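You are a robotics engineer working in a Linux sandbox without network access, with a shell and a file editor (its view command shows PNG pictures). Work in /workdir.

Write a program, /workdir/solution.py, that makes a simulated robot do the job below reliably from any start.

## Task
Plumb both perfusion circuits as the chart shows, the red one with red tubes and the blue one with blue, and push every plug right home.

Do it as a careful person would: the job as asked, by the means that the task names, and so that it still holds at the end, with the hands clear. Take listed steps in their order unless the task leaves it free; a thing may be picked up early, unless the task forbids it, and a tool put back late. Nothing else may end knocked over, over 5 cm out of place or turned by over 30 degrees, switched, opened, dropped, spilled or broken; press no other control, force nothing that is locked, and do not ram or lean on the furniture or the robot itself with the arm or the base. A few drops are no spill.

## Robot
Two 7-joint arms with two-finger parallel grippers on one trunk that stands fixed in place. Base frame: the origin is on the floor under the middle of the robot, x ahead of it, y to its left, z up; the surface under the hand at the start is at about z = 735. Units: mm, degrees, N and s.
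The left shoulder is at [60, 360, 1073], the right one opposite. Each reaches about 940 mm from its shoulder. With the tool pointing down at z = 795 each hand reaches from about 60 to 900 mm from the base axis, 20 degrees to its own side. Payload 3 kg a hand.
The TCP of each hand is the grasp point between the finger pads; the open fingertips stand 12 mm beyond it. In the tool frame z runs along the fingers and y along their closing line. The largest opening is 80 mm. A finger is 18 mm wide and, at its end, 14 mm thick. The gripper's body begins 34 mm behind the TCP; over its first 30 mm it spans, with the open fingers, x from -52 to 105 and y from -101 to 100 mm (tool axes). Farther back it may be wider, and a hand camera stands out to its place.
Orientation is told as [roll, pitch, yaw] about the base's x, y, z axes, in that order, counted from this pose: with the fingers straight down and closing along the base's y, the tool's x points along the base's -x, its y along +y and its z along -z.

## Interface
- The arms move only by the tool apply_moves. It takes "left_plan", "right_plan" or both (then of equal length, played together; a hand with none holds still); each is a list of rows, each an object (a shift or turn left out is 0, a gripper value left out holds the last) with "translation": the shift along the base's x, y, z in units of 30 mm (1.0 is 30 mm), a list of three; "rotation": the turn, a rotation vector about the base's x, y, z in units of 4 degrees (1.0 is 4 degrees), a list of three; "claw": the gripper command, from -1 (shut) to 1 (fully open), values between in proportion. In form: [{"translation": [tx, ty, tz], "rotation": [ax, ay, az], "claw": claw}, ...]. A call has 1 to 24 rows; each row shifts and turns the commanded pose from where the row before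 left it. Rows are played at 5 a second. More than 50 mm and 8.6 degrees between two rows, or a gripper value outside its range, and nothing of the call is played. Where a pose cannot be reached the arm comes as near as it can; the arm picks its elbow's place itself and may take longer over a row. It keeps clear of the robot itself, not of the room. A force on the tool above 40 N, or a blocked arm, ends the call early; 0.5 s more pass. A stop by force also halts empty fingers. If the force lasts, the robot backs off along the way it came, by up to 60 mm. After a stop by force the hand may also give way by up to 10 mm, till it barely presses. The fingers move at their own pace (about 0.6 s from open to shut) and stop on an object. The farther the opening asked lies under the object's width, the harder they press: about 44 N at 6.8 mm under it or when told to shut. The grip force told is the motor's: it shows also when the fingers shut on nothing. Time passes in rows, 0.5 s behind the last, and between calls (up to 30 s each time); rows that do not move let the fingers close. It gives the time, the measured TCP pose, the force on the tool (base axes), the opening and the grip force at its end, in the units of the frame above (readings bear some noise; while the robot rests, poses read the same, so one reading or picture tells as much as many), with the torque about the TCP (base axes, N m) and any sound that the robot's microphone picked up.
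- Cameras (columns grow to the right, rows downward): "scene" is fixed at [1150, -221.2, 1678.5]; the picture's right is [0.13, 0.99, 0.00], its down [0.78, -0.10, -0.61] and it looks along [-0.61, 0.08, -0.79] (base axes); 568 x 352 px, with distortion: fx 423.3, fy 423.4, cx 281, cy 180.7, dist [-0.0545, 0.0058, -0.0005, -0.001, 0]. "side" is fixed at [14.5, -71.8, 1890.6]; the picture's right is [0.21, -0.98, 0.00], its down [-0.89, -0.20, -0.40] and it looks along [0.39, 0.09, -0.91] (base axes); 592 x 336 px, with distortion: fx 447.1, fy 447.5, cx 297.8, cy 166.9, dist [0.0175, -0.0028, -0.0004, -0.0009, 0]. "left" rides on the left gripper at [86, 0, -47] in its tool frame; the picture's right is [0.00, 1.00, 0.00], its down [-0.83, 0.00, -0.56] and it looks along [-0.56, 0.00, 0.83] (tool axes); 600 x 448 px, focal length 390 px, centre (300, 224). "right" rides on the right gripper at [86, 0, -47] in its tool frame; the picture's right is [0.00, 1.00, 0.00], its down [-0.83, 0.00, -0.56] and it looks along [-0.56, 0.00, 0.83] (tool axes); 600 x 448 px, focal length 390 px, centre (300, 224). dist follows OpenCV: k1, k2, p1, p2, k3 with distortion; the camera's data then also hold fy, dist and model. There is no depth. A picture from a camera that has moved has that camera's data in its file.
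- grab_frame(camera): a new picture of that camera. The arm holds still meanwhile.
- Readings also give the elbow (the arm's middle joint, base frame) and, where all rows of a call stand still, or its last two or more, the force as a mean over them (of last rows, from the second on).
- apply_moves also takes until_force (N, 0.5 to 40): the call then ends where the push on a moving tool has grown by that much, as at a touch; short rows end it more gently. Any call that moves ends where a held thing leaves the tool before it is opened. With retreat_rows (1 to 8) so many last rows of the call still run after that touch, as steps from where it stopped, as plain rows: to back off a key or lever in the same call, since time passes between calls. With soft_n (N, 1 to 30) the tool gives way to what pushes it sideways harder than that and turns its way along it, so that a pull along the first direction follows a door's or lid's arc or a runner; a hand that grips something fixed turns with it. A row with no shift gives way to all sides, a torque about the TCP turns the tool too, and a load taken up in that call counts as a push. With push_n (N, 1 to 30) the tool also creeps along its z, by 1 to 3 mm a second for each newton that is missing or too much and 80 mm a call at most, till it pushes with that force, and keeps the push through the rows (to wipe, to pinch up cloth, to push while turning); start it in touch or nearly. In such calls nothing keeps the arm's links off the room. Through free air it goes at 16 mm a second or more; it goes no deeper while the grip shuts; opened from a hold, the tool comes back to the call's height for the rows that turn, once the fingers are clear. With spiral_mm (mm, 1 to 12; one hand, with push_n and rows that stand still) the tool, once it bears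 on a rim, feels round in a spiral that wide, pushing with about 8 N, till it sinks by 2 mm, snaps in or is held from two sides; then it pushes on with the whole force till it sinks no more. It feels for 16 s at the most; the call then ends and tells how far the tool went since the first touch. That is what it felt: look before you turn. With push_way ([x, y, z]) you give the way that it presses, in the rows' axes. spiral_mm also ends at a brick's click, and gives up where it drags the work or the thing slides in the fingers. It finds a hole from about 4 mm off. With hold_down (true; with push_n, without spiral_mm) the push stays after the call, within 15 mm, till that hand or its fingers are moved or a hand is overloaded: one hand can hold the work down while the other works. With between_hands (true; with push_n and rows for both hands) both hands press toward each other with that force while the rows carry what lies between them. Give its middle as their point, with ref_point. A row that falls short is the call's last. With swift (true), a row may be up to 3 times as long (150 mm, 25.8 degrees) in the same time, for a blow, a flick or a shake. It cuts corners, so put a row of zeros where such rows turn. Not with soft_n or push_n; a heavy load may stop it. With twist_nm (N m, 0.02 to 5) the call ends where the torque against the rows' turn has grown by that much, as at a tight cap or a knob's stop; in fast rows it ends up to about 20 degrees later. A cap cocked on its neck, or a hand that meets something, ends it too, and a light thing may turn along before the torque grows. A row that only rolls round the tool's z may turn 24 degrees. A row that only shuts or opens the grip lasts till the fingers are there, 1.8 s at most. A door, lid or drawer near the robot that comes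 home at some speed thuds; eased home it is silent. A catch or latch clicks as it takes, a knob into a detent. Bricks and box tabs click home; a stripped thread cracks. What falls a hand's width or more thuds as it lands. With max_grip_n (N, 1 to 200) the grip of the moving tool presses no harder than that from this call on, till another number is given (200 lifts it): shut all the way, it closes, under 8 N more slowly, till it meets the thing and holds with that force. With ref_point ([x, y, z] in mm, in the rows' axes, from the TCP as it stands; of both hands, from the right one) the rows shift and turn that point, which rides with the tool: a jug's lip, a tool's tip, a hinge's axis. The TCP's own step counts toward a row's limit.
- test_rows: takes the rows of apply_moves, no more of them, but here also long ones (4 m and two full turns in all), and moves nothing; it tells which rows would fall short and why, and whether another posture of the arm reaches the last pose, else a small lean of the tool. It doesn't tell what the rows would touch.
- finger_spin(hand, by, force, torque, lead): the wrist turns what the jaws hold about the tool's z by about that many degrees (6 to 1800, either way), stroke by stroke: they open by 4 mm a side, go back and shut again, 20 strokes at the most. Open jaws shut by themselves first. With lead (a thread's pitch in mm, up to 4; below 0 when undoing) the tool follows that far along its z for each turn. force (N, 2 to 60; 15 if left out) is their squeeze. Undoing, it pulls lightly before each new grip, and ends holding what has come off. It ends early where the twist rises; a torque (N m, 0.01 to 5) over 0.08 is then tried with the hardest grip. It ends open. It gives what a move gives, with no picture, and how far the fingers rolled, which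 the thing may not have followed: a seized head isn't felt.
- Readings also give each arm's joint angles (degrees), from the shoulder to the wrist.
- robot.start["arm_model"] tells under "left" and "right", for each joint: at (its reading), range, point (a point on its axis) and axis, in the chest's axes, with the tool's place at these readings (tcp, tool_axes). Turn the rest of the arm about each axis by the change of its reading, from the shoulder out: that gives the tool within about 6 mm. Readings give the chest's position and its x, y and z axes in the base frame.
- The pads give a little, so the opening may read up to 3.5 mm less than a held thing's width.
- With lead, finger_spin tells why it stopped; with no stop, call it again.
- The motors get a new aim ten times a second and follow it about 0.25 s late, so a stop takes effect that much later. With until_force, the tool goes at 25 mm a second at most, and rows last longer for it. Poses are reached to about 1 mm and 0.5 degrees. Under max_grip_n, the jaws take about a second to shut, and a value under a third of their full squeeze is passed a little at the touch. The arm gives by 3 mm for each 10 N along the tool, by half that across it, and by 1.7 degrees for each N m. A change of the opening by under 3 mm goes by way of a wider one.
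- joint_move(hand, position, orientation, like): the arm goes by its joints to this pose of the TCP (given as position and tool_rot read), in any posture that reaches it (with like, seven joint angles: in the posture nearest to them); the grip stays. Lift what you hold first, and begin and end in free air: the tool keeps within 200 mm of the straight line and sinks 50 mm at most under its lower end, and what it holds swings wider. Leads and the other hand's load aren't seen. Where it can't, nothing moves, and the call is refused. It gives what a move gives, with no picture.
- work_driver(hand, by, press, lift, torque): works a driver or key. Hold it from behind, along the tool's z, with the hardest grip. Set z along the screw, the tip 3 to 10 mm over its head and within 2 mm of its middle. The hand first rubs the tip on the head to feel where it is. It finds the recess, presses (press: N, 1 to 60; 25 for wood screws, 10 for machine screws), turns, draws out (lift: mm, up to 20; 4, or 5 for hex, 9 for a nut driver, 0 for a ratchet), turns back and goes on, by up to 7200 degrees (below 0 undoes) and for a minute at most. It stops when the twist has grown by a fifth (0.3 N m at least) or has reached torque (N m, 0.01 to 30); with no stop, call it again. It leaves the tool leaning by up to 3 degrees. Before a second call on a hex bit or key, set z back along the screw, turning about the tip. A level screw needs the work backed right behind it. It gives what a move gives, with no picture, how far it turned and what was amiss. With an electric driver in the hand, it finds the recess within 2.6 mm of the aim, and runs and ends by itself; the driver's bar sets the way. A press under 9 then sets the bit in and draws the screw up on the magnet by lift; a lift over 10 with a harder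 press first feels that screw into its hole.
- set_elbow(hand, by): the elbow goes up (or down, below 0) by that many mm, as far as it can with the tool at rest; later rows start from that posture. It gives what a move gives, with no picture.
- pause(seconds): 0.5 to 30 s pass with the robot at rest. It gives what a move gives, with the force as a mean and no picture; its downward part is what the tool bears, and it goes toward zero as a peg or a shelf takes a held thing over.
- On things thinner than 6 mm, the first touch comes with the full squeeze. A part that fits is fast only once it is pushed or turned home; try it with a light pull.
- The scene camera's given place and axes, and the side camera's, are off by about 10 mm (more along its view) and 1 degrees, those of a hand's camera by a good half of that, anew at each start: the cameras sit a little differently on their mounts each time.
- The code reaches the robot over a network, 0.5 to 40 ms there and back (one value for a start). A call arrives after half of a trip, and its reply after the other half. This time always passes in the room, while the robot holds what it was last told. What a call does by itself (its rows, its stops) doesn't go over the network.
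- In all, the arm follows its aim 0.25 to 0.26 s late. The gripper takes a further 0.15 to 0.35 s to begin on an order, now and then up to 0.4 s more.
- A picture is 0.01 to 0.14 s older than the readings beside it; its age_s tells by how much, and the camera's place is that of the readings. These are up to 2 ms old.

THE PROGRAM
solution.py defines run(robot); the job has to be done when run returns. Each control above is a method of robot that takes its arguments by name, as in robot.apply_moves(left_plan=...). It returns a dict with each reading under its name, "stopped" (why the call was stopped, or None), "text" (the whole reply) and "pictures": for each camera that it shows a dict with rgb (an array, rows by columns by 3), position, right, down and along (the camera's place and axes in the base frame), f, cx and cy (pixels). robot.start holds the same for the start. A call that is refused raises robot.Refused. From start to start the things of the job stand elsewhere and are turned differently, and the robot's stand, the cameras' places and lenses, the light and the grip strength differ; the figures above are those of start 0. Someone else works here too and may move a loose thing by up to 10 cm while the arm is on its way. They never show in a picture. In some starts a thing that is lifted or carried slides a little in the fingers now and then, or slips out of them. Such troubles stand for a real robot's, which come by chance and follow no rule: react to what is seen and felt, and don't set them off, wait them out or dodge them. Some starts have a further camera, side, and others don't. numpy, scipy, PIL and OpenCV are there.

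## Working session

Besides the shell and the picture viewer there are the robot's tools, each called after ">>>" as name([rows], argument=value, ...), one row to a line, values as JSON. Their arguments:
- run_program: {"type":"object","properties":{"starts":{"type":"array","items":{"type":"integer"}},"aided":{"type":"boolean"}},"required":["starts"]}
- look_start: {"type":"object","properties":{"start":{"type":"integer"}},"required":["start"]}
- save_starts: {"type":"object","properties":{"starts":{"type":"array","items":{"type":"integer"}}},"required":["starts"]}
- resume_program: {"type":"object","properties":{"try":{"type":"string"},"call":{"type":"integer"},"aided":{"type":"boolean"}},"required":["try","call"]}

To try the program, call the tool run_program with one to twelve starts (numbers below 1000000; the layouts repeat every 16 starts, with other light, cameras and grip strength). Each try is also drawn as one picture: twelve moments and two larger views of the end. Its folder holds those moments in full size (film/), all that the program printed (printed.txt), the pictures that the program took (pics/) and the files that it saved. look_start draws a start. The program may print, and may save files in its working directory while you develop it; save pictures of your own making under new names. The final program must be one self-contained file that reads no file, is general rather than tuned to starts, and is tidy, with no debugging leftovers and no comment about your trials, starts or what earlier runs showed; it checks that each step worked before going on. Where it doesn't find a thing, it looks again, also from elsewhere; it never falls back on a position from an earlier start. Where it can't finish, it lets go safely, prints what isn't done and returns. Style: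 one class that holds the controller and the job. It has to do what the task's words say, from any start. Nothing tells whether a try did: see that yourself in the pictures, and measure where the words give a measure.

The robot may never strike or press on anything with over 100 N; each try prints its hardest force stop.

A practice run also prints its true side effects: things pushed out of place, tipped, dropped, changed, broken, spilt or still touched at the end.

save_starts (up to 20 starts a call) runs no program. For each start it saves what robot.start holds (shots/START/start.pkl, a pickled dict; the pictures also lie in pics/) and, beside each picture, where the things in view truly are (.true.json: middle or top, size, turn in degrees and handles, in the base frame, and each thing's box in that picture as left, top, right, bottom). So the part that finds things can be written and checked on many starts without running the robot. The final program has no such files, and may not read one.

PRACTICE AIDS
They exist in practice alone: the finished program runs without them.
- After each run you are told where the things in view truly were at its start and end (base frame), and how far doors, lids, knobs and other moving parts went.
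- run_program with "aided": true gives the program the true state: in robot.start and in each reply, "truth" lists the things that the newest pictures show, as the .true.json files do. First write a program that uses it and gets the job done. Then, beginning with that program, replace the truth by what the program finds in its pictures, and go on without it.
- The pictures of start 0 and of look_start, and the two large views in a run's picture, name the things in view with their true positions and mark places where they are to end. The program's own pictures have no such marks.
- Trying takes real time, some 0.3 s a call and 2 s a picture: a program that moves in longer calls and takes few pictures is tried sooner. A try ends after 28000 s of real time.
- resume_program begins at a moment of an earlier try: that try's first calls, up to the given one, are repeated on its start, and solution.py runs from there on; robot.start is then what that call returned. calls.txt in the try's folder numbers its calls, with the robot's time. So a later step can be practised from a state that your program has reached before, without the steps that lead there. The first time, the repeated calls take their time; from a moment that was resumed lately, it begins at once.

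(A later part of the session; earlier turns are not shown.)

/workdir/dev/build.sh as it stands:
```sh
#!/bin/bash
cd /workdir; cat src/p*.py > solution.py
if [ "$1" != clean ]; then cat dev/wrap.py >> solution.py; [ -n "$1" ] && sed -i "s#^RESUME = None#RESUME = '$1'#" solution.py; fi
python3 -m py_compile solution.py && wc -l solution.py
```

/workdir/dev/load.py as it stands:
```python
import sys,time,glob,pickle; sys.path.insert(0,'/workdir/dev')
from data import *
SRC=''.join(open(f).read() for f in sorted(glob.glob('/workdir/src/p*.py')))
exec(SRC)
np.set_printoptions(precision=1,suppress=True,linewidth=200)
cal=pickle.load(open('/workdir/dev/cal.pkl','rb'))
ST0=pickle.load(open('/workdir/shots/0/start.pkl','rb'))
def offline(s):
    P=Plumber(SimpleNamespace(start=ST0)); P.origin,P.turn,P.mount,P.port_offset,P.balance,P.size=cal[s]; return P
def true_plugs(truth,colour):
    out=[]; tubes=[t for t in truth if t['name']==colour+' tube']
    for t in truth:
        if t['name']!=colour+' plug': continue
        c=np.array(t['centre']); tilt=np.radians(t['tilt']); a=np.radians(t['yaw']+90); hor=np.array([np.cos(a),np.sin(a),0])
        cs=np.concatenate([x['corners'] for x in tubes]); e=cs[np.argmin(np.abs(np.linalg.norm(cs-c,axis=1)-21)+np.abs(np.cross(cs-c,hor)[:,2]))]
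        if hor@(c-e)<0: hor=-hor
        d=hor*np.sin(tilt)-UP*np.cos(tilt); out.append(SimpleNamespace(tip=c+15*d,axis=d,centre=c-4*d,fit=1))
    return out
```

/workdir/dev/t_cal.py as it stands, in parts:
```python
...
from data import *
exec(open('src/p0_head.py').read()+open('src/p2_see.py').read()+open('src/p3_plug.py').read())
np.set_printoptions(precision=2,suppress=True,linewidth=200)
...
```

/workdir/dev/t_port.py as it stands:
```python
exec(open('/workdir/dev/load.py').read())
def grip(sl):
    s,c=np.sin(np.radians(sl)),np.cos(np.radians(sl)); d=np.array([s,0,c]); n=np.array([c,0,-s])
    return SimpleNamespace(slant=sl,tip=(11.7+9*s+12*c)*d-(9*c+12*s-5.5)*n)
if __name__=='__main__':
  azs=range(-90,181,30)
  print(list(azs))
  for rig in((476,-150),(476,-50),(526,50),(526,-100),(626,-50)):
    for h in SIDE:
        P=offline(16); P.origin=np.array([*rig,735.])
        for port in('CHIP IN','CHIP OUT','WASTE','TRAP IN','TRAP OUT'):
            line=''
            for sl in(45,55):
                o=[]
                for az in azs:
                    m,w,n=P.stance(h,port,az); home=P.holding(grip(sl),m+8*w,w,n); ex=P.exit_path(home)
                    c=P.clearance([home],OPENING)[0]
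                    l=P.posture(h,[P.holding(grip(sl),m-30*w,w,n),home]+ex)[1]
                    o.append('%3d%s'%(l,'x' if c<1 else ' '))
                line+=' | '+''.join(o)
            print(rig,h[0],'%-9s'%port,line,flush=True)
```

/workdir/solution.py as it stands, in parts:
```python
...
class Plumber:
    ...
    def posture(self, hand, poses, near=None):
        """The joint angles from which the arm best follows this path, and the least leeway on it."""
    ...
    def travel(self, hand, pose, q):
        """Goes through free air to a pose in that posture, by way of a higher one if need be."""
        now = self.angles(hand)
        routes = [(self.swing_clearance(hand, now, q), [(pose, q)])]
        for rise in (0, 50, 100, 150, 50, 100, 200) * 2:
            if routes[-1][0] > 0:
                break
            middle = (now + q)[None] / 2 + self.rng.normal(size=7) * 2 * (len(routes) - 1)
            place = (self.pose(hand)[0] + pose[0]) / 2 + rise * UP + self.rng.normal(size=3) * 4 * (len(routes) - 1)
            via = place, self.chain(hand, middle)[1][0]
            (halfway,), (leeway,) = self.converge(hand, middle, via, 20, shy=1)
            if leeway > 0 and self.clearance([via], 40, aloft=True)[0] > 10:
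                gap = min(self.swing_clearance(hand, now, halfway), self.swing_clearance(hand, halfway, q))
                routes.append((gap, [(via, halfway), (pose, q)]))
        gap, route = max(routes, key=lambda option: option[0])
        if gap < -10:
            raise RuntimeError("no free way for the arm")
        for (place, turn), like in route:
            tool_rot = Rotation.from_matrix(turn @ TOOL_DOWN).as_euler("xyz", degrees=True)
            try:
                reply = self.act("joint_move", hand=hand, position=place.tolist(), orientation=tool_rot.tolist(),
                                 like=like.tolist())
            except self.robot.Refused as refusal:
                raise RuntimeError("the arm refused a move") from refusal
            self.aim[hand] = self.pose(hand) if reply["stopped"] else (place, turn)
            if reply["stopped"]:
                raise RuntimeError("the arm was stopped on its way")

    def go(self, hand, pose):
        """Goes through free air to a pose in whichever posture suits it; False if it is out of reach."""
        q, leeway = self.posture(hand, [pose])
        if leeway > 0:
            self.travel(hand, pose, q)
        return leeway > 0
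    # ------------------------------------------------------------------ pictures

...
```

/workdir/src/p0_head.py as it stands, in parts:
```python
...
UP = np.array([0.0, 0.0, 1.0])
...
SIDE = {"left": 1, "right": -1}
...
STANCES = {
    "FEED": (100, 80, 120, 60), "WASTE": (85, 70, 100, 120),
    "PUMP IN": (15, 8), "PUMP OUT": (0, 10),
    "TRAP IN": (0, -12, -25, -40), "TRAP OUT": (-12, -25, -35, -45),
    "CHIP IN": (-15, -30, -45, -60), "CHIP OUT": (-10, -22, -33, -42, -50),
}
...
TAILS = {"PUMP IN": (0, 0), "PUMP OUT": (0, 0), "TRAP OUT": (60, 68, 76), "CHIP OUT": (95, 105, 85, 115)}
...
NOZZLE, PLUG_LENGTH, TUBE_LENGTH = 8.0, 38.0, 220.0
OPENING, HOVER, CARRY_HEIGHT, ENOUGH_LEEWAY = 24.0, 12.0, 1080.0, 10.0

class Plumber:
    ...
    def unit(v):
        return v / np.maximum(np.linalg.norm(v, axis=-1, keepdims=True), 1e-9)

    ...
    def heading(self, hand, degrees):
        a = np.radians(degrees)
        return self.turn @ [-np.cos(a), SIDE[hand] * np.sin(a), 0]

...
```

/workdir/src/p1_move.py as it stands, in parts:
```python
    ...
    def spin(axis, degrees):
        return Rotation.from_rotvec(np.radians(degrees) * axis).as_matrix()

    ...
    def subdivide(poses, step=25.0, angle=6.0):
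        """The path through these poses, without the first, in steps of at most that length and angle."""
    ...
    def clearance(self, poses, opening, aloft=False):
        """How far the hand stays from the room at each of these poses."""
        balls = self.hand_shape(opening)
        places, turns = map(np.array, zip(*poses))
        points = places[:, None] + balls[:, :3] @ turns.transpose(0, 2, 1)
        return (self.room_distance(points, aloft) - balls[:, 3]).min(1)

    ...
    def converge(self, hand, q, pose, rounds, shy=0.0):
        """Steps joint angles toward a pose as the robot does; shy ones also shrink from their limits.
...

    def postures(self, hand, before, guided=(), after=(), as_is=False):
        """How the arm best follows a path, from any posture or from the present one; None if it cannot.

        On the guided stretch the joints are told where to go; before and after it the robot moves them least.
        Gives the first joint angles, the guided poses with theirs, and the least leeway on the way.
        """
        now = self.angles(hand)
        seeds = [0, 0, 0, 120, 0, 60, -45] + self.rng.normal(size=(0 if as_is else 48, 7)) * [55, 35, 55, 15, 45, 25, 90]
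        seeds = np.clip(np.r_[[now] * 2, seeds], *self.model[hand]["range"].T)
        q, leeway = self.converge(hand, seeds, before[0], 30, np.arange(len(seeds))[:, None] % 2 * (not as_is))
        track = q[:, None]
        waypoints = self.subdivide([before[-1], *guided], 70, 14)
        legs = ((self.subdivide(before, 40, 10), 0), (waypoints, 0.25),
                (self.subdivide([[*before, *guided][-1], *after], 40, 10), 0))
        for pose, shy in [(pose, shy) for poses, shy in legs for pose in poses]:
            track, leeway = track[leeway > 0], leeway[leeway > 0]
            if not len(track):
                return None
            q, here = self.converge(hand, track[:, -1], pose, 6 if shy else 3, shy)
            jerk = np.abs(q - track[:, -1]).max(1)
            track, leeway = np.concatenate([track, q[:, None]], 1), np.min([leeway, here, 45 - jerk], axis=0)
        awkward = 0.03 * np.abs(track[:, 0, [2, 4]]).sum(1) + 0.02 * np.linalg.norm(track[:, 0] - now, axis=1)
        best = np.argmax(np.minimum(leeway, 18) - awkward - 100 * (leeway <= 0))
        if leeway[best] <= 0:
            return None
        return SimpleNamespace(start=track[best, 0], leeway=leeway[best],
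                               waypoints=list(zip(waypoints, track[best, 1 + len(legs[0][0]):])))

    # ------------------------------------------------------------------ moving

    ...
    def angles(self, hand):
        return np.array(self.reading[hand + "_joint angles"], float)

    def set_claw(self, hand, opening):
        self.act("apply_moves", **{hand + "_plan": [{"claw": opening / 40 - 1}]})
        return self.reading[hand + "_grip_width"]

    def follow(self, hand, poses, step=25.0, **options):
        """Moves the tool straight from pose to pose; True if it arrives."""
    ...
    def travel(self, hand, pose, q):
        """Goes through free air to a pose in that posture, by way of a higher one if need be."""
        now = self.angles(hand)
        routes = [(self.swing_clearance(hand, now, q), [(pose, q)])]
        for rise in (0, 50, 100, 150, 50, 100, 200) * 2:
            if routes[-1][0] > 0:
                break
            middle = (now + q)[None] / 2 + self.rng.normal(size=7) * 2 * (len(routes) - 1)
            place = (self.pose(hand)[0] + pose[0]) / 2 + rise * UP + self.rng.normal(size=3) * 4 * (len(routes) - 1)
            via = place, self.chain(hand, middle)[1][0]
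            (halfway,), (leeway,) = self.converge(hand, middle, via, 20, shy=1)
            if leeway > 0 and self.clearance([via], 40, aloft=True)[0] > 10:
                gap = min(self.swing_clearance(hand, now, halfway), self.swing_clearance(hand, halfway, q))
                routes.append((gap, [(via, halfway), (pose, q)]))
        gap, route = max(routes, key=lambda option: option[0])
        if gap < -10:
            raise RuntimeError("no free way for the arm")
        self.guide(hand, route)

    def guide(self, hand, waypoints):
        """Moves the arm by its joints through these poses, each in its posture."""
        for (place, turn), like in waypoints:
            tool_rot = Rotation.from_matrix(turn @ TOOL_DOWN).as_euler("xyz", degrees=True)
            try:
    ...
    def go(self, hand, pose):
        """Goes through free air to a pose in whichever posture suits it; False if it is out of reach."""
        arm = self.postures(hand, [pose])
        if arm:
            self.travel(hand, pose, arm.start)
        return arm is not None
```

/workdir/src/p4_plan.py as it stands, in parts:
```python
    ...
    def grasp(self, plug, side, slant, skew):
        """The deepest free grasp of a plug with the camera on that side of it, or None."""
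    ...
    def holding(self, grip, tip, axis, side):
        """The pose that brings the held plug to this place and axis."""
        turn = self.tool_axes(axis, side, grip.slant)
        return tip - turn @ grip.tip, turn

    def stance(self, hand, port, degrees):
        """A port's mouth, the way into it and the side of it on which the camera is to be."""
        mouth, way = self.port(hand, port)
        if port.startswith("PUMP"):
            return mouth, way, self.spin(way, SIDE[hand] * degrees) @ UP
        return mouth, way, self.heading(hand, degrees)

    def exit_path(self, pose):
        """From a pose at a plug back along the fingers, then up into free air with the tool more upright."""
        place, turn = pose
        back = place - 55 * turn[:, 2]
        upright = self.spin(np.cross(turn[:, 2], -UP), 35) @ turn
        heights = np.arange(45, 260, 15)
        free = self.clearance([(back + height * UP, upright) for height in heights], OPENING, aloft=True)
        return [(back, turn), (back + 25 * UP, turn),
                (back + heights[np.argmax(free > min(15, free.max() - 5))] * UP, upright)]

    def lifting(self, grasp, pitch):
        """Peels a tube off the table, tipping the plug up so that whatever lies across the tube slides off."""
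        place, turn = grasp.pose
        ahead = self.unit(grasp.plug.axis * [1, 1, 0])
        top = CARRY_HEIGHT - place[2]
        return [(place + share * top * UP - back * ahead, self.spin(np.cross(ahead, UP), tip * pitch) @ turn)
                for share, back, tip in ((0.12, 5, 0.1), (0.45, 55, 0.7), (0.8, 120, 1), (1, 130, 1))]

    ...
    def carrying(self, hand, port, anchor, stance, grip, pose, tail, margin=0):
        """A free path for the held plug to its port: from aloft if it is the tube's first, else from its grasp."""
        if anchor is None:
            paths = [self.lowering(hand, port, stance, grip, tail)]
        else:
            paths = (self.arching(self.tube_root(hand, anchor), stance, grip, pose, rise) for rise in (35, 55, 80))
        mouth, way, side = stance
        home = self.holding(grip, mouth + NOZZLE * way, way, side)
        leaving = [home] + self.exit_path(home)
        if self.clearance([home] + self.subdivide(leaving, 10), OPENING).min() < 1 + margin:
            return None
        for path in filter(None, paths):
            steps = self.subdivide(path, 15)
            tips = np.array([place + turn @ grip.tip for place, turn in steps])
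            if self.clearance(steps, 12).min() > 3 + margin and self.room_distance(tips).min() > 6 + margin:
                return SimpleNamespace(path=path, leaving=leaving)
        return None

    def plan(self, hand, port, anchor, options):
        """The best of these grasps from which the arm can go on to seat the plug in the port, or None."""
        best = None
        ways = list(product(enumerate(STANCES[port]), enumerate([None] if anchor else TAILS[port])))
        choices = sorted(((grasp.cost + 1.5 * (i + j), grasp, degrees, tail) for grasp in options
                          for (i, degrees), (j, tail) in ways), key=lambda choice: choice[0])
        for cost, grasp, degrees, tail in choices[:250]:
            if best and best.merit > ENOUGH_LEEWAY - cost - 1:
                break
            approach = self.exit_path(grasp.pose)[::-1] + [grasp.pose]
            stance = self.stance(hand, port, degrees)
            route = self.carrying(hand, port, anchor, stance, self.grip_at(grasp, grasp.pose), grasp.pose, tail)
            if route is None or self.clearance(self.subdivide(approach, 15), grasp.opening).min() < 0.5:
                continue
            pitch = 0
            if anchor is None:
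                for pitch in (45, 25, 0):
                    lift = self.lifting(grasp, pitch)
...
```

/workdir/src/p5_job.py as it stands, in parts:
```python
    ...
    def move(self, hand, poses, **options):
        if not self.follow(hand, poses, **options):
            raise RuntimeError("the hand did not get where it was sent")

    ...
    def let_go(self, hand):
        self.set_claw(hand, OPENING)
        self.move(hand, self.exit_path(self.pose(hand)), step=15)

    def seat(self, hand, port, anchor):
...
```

```bash
cd /workdir && python3 - <<'EOF'
import re
p='src/p1_move.py'; s=open(p).read()
a=s.index('    def postures('); b=s.index('    # ------------------------------------------------------------------ moving')
s=s[:a]+'''    def posture(self, hand, poses, as_is=False):
        """The joint angles from which the arm best follows a path, and its least leeway on the way.

        The leeway is negative if the path cannot be followed; as_is tries the present posture alone.
        """
        now = self.angles(hand)
        seeds = [0, 0, 0, 120, 0, 60, -45] + self.rng.normal(size=(0 if as_is else 48, 7)) * [55, 35, 55, 15, 55, 25, 90]
        seeds = np.clip(np.r_[[now] * 2, seeds], *self.model[hand]["range"].T)
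        first, leeway = self.converge(hand, seeds, poses[0], 30, np.arange(len(seeds))[:, None] % 2 * (not as_is))
        q = first
        for pose in self.subdivide(poses, 40, 10):
            first, last, leeway = first[leeway > 0], q[leeway > 0], leeway[leeway > 0]
            if not len(first):
                return now, -1
            q, here = self.converge(hand, last, pose, 3)
            leeway = np.min([leeway, here, 45 - np.abs(q - last).max(1)], axis=0)
        awkward = 0.03 * np.abs(first[:, [2, 4]]).sum(1) + 0.02 * np.linalg.norm(first - now, axis=1)
        best = np.argmax(np.minimum(leeway, 18) + np.minimum(leeway, 6) - awkward - 100 * (leeway <= 0))
        return first[best], leeway[best]

'''+s[b:]
s=s.replace('''        self.guide(hand, route)

    def guide(self, hand, waypoints):
        """Moves the arm by its joints through these poses, each in its posture."""
        for (place, turn), like in waypoints:
''','''        for (place, turn), like in route:
''')
s=s.replace('''        arm = self.postures(hand, [pose])
        if arm:
            self.travel(hand, pose, arm.start)
        return arm is not None
''','''        q, leeway = self.posture(hand, [pose])
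        if leeway > 0:
            self.travel(hand, pose, q)
        return leeway > 0
''')
open(p,'w').write(s)
p='src/p4_plan.py'; s=open(p).read()
a=s.index('    def exit_path('); b=s.index('    def lifting(')
s=s[:a]+'''    def exit_path(self, hand, pose):
        """From a pose at a plug back along the fingers, then up into free air, upright and off the shoulder."""
        place, turn = pose
        back = place - 55 * turn[:, 2]
        reach = (back - self.model[hand]["point"][0]) * [1, 1, 0]
        foot = back + max(NEAREST_ALOFT - np.linalg.norm(reach), 0) * self.unit(reach)
        upright = self.spin(np.cross(turn[:, 2], -UP), 35) @ turn
        poses = [(foot + height * UP, upright) for height in range(45, 260, 15)]
        free = self.clearance(poses, OPENING, aloft=True)
        return [(back, turn), (back + 25 * UP, turn), poses[np.argmax(free > min(15, free.max() - 5))]]

'''+s[b:]
s=s.replace('self.exit_path(home)','self.exit_path(hand, home)').replace('self.exit_path(grasp.pose)','self.exit_path(hand, grasp.pose)')
open(p,'w').write(s)
p='src/p5_job.py'; s=open(p).read()
s=s.replace('self.exit_path(self.pose(hand))','self.exit_path(hand, self.pose(hand))')
open(p,'w').write(s)
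p='src/p0_head.py'; s=open(p).read()
s=s.replace('OPENING, HOVER, CARRY_HEIGHT, ENOUGH_LEEWAY = 24.0, 12.0, 1080.0, 10.0','OPENING, HOVER, CARRY_HEIGHT, NEAREST_ALOFT, ENOUGH_LEEWAY = 24.0, 12.0, 1080.0, 370.0, 10.0')
open(p,'w').write(s)
EOF
cat > dev/t_port2.py <<'EOF'
exec(open('/workdir/dev/t_port.py').read().split("if __name__")[0])
for rig in((477,-164),(503,-58),(529,48),(627,-92)):
    for h in SIDE:
        P=offline(16); P.origin=np.array([*rig,735.]); line=''
        for port,seated in(('TRAP OUT',['TRAP IN']),('CHIP OUT',['CHIP IN'])):
            P.seated={(h,p) for p in seated}; line+=' | '+port
            for tail in TAILS[port]:
                line+=' :'
                for az in STANCES[port][:3]:
                    r=P.carrying(h,port,None,P.stance(h,port,az),grip(45),None,tail)
                    if r is None: line+='  x'; continue
                    line+='%3d'%(P.posture(h,r.path+r.leaving)[1])
        print(rig,h[0],line,flush=True)
EOF
python3 dev/t_port2.py
```

```text
(477, -164) l  | TRAP OUT : -1 -1  x : -1  3  x : 11 -1  x | CHIP OUT : 22 22 19 : 17 22 20 : 18 20 10 : 22 25 18
(477, -164) r  | TRAP OUT :  7  9  x :  7  9  x :  7 10  x | CHIP OUT :  x -1  0 :  x -1  0 :  x -1 -1 :  x -1  0
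(503, -58) l  | TRAP OUT :  5  7  x :  4 12  x : 20 20  x | CHIP OUT : 14 16 17 : 15 18 19 : 14 16 16 : 14 17 18
(503, -58) r  | TRAP OUT : 16 18  x : 18 18  x : 17 18  x | CHIP OUT :  4  6  8 :  5  6  9 :  5  6  7 :  4  6 10
(529, 48) l  | TRAP OUT : 14 16  x : 19 18  x : 20 20  x | CHIP OUT :  7  9 12 :  7  9 11 :  5  9 12 :  7  9 12
(529, 48) r  | TRAP OUT :  6  6  x : 15 11  x : 19 22  x | CHIP OUT : 16 18 17 : 16 19 18 : 15 18 18 : 16 18 18
(627, -92) l  | TRAP OUT :  6  6  x :  8  0  x : 18 17  x | CHIP OUT : 18 24 16 : 20 31 22 : 20 21 25 : 18 32 24
(627, -92) r  | TRAP OUT : 19 18  x : 16 19  x : 20 19  x | CHIP OUT : 13  3 17 : 13 18 17 : 10 17 17 : 13 17 14
```

```bash
cd /workdir && cat > dev/t_port6.py <<'EOF'
exec(open('/workdir/dev/t_port.py').read().split("if __name__")[0])
def low(P,hand,stance,grip,tail,stops):
    mouth,way,side=stance; out=P.heading(hand,tail)
    yaw=np.angle(complex(*-out[:2])/complex(*side[:2]),deg=True)
    poses=[]
    for away,height,tilt,sh in stops:
        lean=P.spin(np.cross(UP,out),tilt)@P.spin(UP,sh*yaw)
        poses.append(P.holding(grip,mouth+away*out+height*UP,lean@way,lean@side))
    return poses+[P.holding(grip,mouth-HOVER*way,way,side)]
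S={'std':((95, 280, 45, 1), (95, 100, 45, 1), (70, 70, 30, 0.7), (35, 50, 20, 0.3), (0, 30, 0, 0)),
'flat':((95, 280, 0, 1), (95, 100, 0, 1), (60, 70, 0, 1), (25, 50, 0, 0.7), (0, 30, 0, 0)),
'flat2':((95, 280, 15, 1), (95, 100, 15, 1), (60, 70, 5, 1), (25, 50, 0, 0.7), (0, 30, 0, 0)),
'flat3':((95, 280, 45, 1), (95, 100, 20, 1), (60, 70, 0, 1), (10, 50, 0, 1), (0, 40, 0, 0)),
'flat4':((95, 280, 45, 1), (95, 100, 10, 1), (70, 70, 0, 0.7), (35, 50, 0, .3), (0, 30, 0, 0)),
}
for rig,h in(((477,-164),'right'),((501,-144),'right'),((477,50),'left')):
    P=offline(16); P.origin=np.array([*rig,735.]); P.seated={(h,'CHIP IN')}
    for name,stops in S.items():
      line=''
      for sl in (40,45,52):
        line+=' | '
        for tail in(95,115):
          for az in(-22,-33):
            st=P.stance(h,'CHIP OUT',az); m,w,n=st; g=grip(sl); home=P.holding(g,m+8*w,w,n); ex=P.exit_path(h,home)
            p=low(P,h,st,g,tail,stops)
            line+='%3d/%-3d%s'%(P.posture(h,p+[home,ex[0]])[1],P.posture(h,p+[home]+ex)[1],'x' if P.clearance(P.subdivide(p,15),12).min()<3 else ' ')
      print(rig,'%-6s'%name,line,flush=True)
EOF
python3 dev/t_port6.py
```

```text
(477, -164) std     |   0/-1    0/-1    3/-1    4/-7   |   0/-1    0/0     3/-1    3/-1   |  -1/-1    0/-1    2/-1    3/-1  
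(477, -164) flat    |  -1/-1    2/-1    1/-1    1/-1   |   1/-1   -1/-1    1/-1    3/-1   |  -1/-1   -1/-1   -1/-1   -2/-1  
(477, -164) flat2   |  -1/-1    2/-1   -1/-1    2/-1   |  -1/-1    0/-1   -1/-1    2/-1   |  -1/-1   -3/-1   -1/-1    2/-1  
(477, -164) flat3   |   1/-1    2/-1    0/-1    2/-1   |   1/-1    1/-1    2/-1    0/0    |  -1/-1   -1/-1   -1/-1   -1/-1  
(477, -164) flat4   |   0/-1    1/-1    2/-1    1/-1   |  -1/-1    1/-1    2/-1    3/-1   |  -1/-1    1/-1   -1/-1    3/-1  
(501, -144) std     |   4/0     5/0     5/0     4/1    |   4/2     4/1     7/2     8/1    |   4/2     4/0     6/2     4/-1  
(501, -144) flat    |   3/0    -1/1     6/0     5/1    |   6/2     1/0     6/2     7/1    |   1/2     0/1     7/2     4/0   
(501, -144) flat2   |   0/1     2/0     6/1     7/-1   |   2/2     4/1     4/0     2/1    |   6/-1    4/1     7/-1    4/-1  
(501, -144) flat3   |   5/0     5/1     5/1     7/1    |   3/-1    4/1     5/2     5/1    |   7/1     4/0     3/0     4/1   
(501, -144) flat4   |   5/1     5/1     7/1     5/0    |   4/0     5/1     7/2     7/1    |   5/2     4/1     5/2     7/1   
(477, 50) std     |   4/3     5/5     6/4     8/8    |   4/4     5/5     6/4     8/8    |   4/3     6/6     6/3     8/8   
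(477, 50) flat    |   6/4     5/7     3/4     9/7    |   6/3     8/4     6/4     8/6    |   6/2     9/8     5/2     9/8   
(477, 50) flat2   |   5/3     6/6     6/-1    9/7    |   4/1     7/7     6/4     9/8    |   6/2     9/5     7/4    10/9   
(477, 50) flat3   |   8/4     9/8     6/4     9/7    |   6/4     9/8     6/4     9/8    |   6/4    10/8     6/4    10/7   
(477, 50) flat4   |   6/4     9/8     6/4     9/6    |   6/4    10/8     6/4    10/8    |   6/3    10/8     6/4    10/9   
```

```bash
cd /workdir && python3 - <<'EOF'
p='src/p4_plan.py'; s=open(p).read()
s=s.replace('def exit_path(self, hand, pose):','def exit_path(self, hand, pose, righting=35):')
s=s.replace('''        """From a pose at a plug back along the fingers, then up into free air, upright and off the shoulder."""''','''        """From a pose at a plug back along the fingers, then up into free air, more upright and off the shoulder."""''')
s=s.replace('np.cross(turn[:, 2], -UP), 35) @ turn','np.cross(turn[:, 2], -UP), righting) @ turn')
s=s.replace('''        leaving = [home] + self.exit_path(hand, home)
''','''        leaving = [home] + self.exit_path(hand, home)[:2]
''')
open(p,'w').write(s)
p='src/p5_job.py'; s=open(p).read()
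s=s.replace('''        self.set_claw(hand, OPENING)
        self.move(hand, self.exit_path(hand, self.pose(hand)), step=15)
''','''        """Opens the fingers and withdraws by the way that the arm can best follow."""
        self.set_claw(hand, OPENING)
        here = self.pose(hand)
        paths = [self.exit_path(hand, here, righting) for righting in (35, 15, 0)]
        self.follow(hand, max(paths, key=lambda path: min(self.posture(hand, [here] + path, as_is=True)[1], 5)), step=15)
''')
open(p,'w').write(s)
EOF
python3 dev/t_port2.py; dev/build.sh
```

```text
(477, -164) l  | TRAP OUT : -1 -1  x : -1  3  x : 11 -1  x | CHIP OUT : 22 22 19 : 17 22 20 : 18 20 10 : 22 25 18
(477, -164) r  | TRAP OUT :  9 10  x : 10  9  x : 11 12  x | CHIP OUT :  x  0  0 :  x  2  2 :  x -1 -1 :  x  3  3
(503, -58) l  | TRAP OUT :  5  7  x :  4 12  x : 20 20  x | CHIP OUT : 16 16 17 : 15 18 19 : 15 16 16 : 14 18 18
(503, -58) r  | TRAP OUT : 16 18  x : 18 18  x : 17 18  x | CHIP OUT :  5  6  8 :  9  8  9 :  5  6  7 : 10 10 10
(529, 48) l  | TRAP OUT : 14 16  x : 19 18  x : 20 20  x | CHIP OUT : 10 11 13 : 13 11 12 :  9 11 12 : 14 14 13
(529, 48) r  | TRAP OUT :  6  6  x : 15 11  x : 19 22  x | CHIP OUT : 18 18 17 : 16 18 18 : 17 18 18 : 18 18 18
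(627, -92) l  | TRAP OUT :  6  6  x :  8  0  x : 18 17  x | CHIP OUT : 18 24 16 : 20 31 22 : 20 21 25 : 20 32 24
(627, -92) r  | TRAP OUT : 19 18  x : 16 19  x : 20 19  x | CHIP OUT : 13  3 17 : 13 23 18 : 10 21 18 : 13 20 14
999 solution.py
```

>>> run_program(starts=[34,36,42], aided=true)

```text
start 34: the program ran to its end; ended at 768 s after 334 calls; force stops 0; side effects: none; picture: runs/013_start34/film.png
truly, at the start (base frame, mm): red tube middle [502.0, 208.0, 739.0]; red plug middle [372.0, 219.0, 741.0], turned -95.0 degrees; red plug middle [633.0, 196.0, 741.0], turned -95.0 degrees; red tube middle [572.0, 298.0, 739.0]; red plug middle [442.0, 281.0, 742.0], turned -82.0 degrees; red plug middle [703.0, 311.0, 741.0], turned -87.0 degrees; red tube middle [447.0, 295.0, 739.0]; red plug middle [316.0, 309.0, 741.0], turned -95.0 degrees; red plug middle [577.0, 285.0, 741.0], turned -93.0 degrees; red tube middle [541.0, 410.0, 739.0]; red plug middle [419.0, 460.0, 741.0], turned -112.0 degrees; red plug middle [662.0, 361.0, 741.0], turned -112.0 degrees; blue tube middle [515.0, -348.0, 740.0]; blue plug middle [387.0, -318.0, 742.0], turned -104.0 degrees; blue plug middle [643.0, -373.0, 741.0], turned -99.0 degrees; blue tube middle [451.0, -340.0, 739.0]
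truly, at the end (base frame, mm): red tube middle [503.0, 207.0, 739.0]; red plug middle [372.0, 219.0, 741.0], turned -96.0 degrees; red plug middle [633.0, 196.0, 741.0], turned -95.0 degrees; red tube middle [409.0, 44.0, 856.0]; red plug middle [445.0, 24.0, 792.0], turned -77.0 degrees; red plug middle [360.0, 40.0, 784.0], turned 151.0 degrees; red tube middle [536.0, 84.0, 838.0]; red plug middle [553.0, 39.0, 785.0], turned 89.0 degrees; red plug middle [585.0, 135.0, 830.0], turned 10.0 degrees; red tube middle [473.0, -22.0, 813.0]; red plug middle [445.0, -20.0, 792.0], turned -92.0 degrees; red plug middle [553.0, -9.0, 785.0], turned -89.0 degrees; blue tube middle [506.0, -337.0, 739.0]; blue plug middle [377.0, -313.0, 741.0], turned -99.0 degrees; blue plug middle [634.0, -363.0, 741.0], turned -103.0 degrees; blue tube middle [477.0, -84.0, 838.0]
blue CHIP IN: no free way for the arm
red CHIP OUT: the arm refused a move
red CHIP OUT: the arm refused a move
blue CHIP OUT: no plug can be brought there
blue CHIP OUT: no plug can be brought there
seated 12 calls 332

start 36: the program ran to its end; ended at 922 s after 372 calls; force stops 0; side effects: none; picture: runs/013_start36/film.png
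truly, at the start (base frame, mm): red tube middle [645.0, 203.0, 739.0]; red plug middle [519.0, 241.0, 741.0], turned -107.0 degrees; red plug middle [770.0, 165.0, 741.0], turned -107.0 degrees; red tube middle [518.0, 185.0, 741.0]; red plug middle [388.0, 198.0, 741.0], turned -94.0 degrees; red plug middle [646.0, 160.0, 752.0], turned -104.0 degrees; red tube middle [668.0, 255.0, 739.0]; red plug middle [540.0, 281.0, 741.0], turned -101.0 degrees; red plug middle [796.0, 229.0, 741.0], turned -101.0 degrees; red tube middle [532.0, 365.0, 739.0]; red plug middle [402.0, 346.0, 741.0], turned -82.0 degrees; red plug middle [661.0, 384.0, 741.0], turned -82.0 degrees; blue tube middle [565.0, -318.0, 739.0]; blue plug middle [434.0, -304.0, 741.0], turned -96.0 degrees; blue plug middle [695.0, -332.0, 741.0], turned -96.0 degrees; blue tube middle [555.0, -359.0, 739.0]
truly, at the end (base frame, mm): red tube middle [645.0, 203.0, 739.0]; red plug middle [519.0, 241.0, 741.0], turned -107.0 degrees; red plug middle [770.0, 165.0, 741.0], turned -107.0 degrees; red tube middle [574.0, -14.0, 835.0]; red plug middle [653.0, -9.0, 785.0], turned 90.0 degrees; red plug middle [545.0, -20.0, 792.0], turned 91.0 degrees; red tube middle [509.0, 45.0, 856.0]; red plug middle [545.0, 24.0, 792.0], turned -77.0 degrees; red plug middle [460.0, 40.0, 784.0], turned 152.0 degrees; red tube middle [635.0, 85.0, 838.0]; red plug middle [653.0, 39.0, 785.0], turned 90.0 degrees; red plug middle [685.0, 135.0, 830.0], turned 7.0 degrees; blue tube middle [508.0, -146.0, 855.0]; blue plug middle [545.0, -124.0, 792.0], turned -102.0 degrees; blue plug middle [460.0, -140.0, 784.0], turned 31.0 degrees; blue tube middle [635.0, -185.0, 837.0]
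blue TRAP OUT: no free way for the arm
red CHIP OUT: no plug can be brought there
red CHIP OUT: no plug can be brought there
seated 14 calls 372

start 42: the program ran to its end; ended at 1029 s after 418 calls; force stops 0; side effects: none; picture: runs/013_start42/film.png
truly, at the start (base frame, mm): red tube middle [535.0, 273.0, 739.0]; red plug middle [405.0, 261.0, 741.0], turned -85.0 degrees; red plug middle [666.0, 286.0, 741.0], turned -85.0 degrees; red tube middle [614.0, 338.0, 739.0]; red plug middle [486.0, 309.0, 741.0], turned -75.0 degrees; red plug middle [743.0, 355.0, 741.0], turned -86.0 degrees; red tube middle [535.0, 353.0, 739.0]; red plug middle [405.0, 341.0, 741.0], turned -82.0 degrees; red plug middle [666.0, 364.0, 741.0], turned -84.0 degrees; red tube middle [605.0, 448.0, 739.0]; red plug middle [480.0, 486.0, 741.0], turned -107.0 degrees; red plug middle [731.0, 411.0, 741.0], turned -107.0 degrees; blue tube middle [631.0, -279.0, 739.0]; blue plug middle [503.0, -254.0, 741.0], turned -103.0 degrees; blue plug middle [761.0, -297.0, 741.0], turned -95.0 degrees; blue tube middle [582.0, -309.0, 739.0]
truly, at the end (base frame, mm): red tube middle [575.0, 35.0, 835.0]; red plug middle [653.0, 41.0, 785.0], turned 91.0 degrees; red plug middle [545.0, 30.0, 792.0], turned 91.0 degrees; red tube middle [509.0, 156.0, 873.0]; red plug middle [555.0, 185.0, 830.0], turned -160.0 degrees; red plug middle [460.0, 146.0, 784.0], turned 100.0 degrees; red tube middle [637.0, 135.0, 839.0]; red plug middle [653.0, 89.0, 785.0], turned 89.0 degrees; red plug middle [685.0, 185.0, 830.0], turned 11.0 degrees; red tube middle [511.0, 96.0, 855.0]; red plug middle [460.0, 90.0, 784.0], turned -35.0 degrees; red plug middle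 [545.0, 74.0, 792.0], turned 103.0 degrees; blue tube middle [510.0, -157.0, 873.0]; blue plug middle [460.0, -146.0, 784.0], turned -102.0 degrees; blue plug middle [555.0, -185.0, 830.0], turned 167.0 degrees; blue tube middle [640.0, -135.0, 840.0]
red CHIP OUT: the arm refused a move
seated 16 calls 417
```

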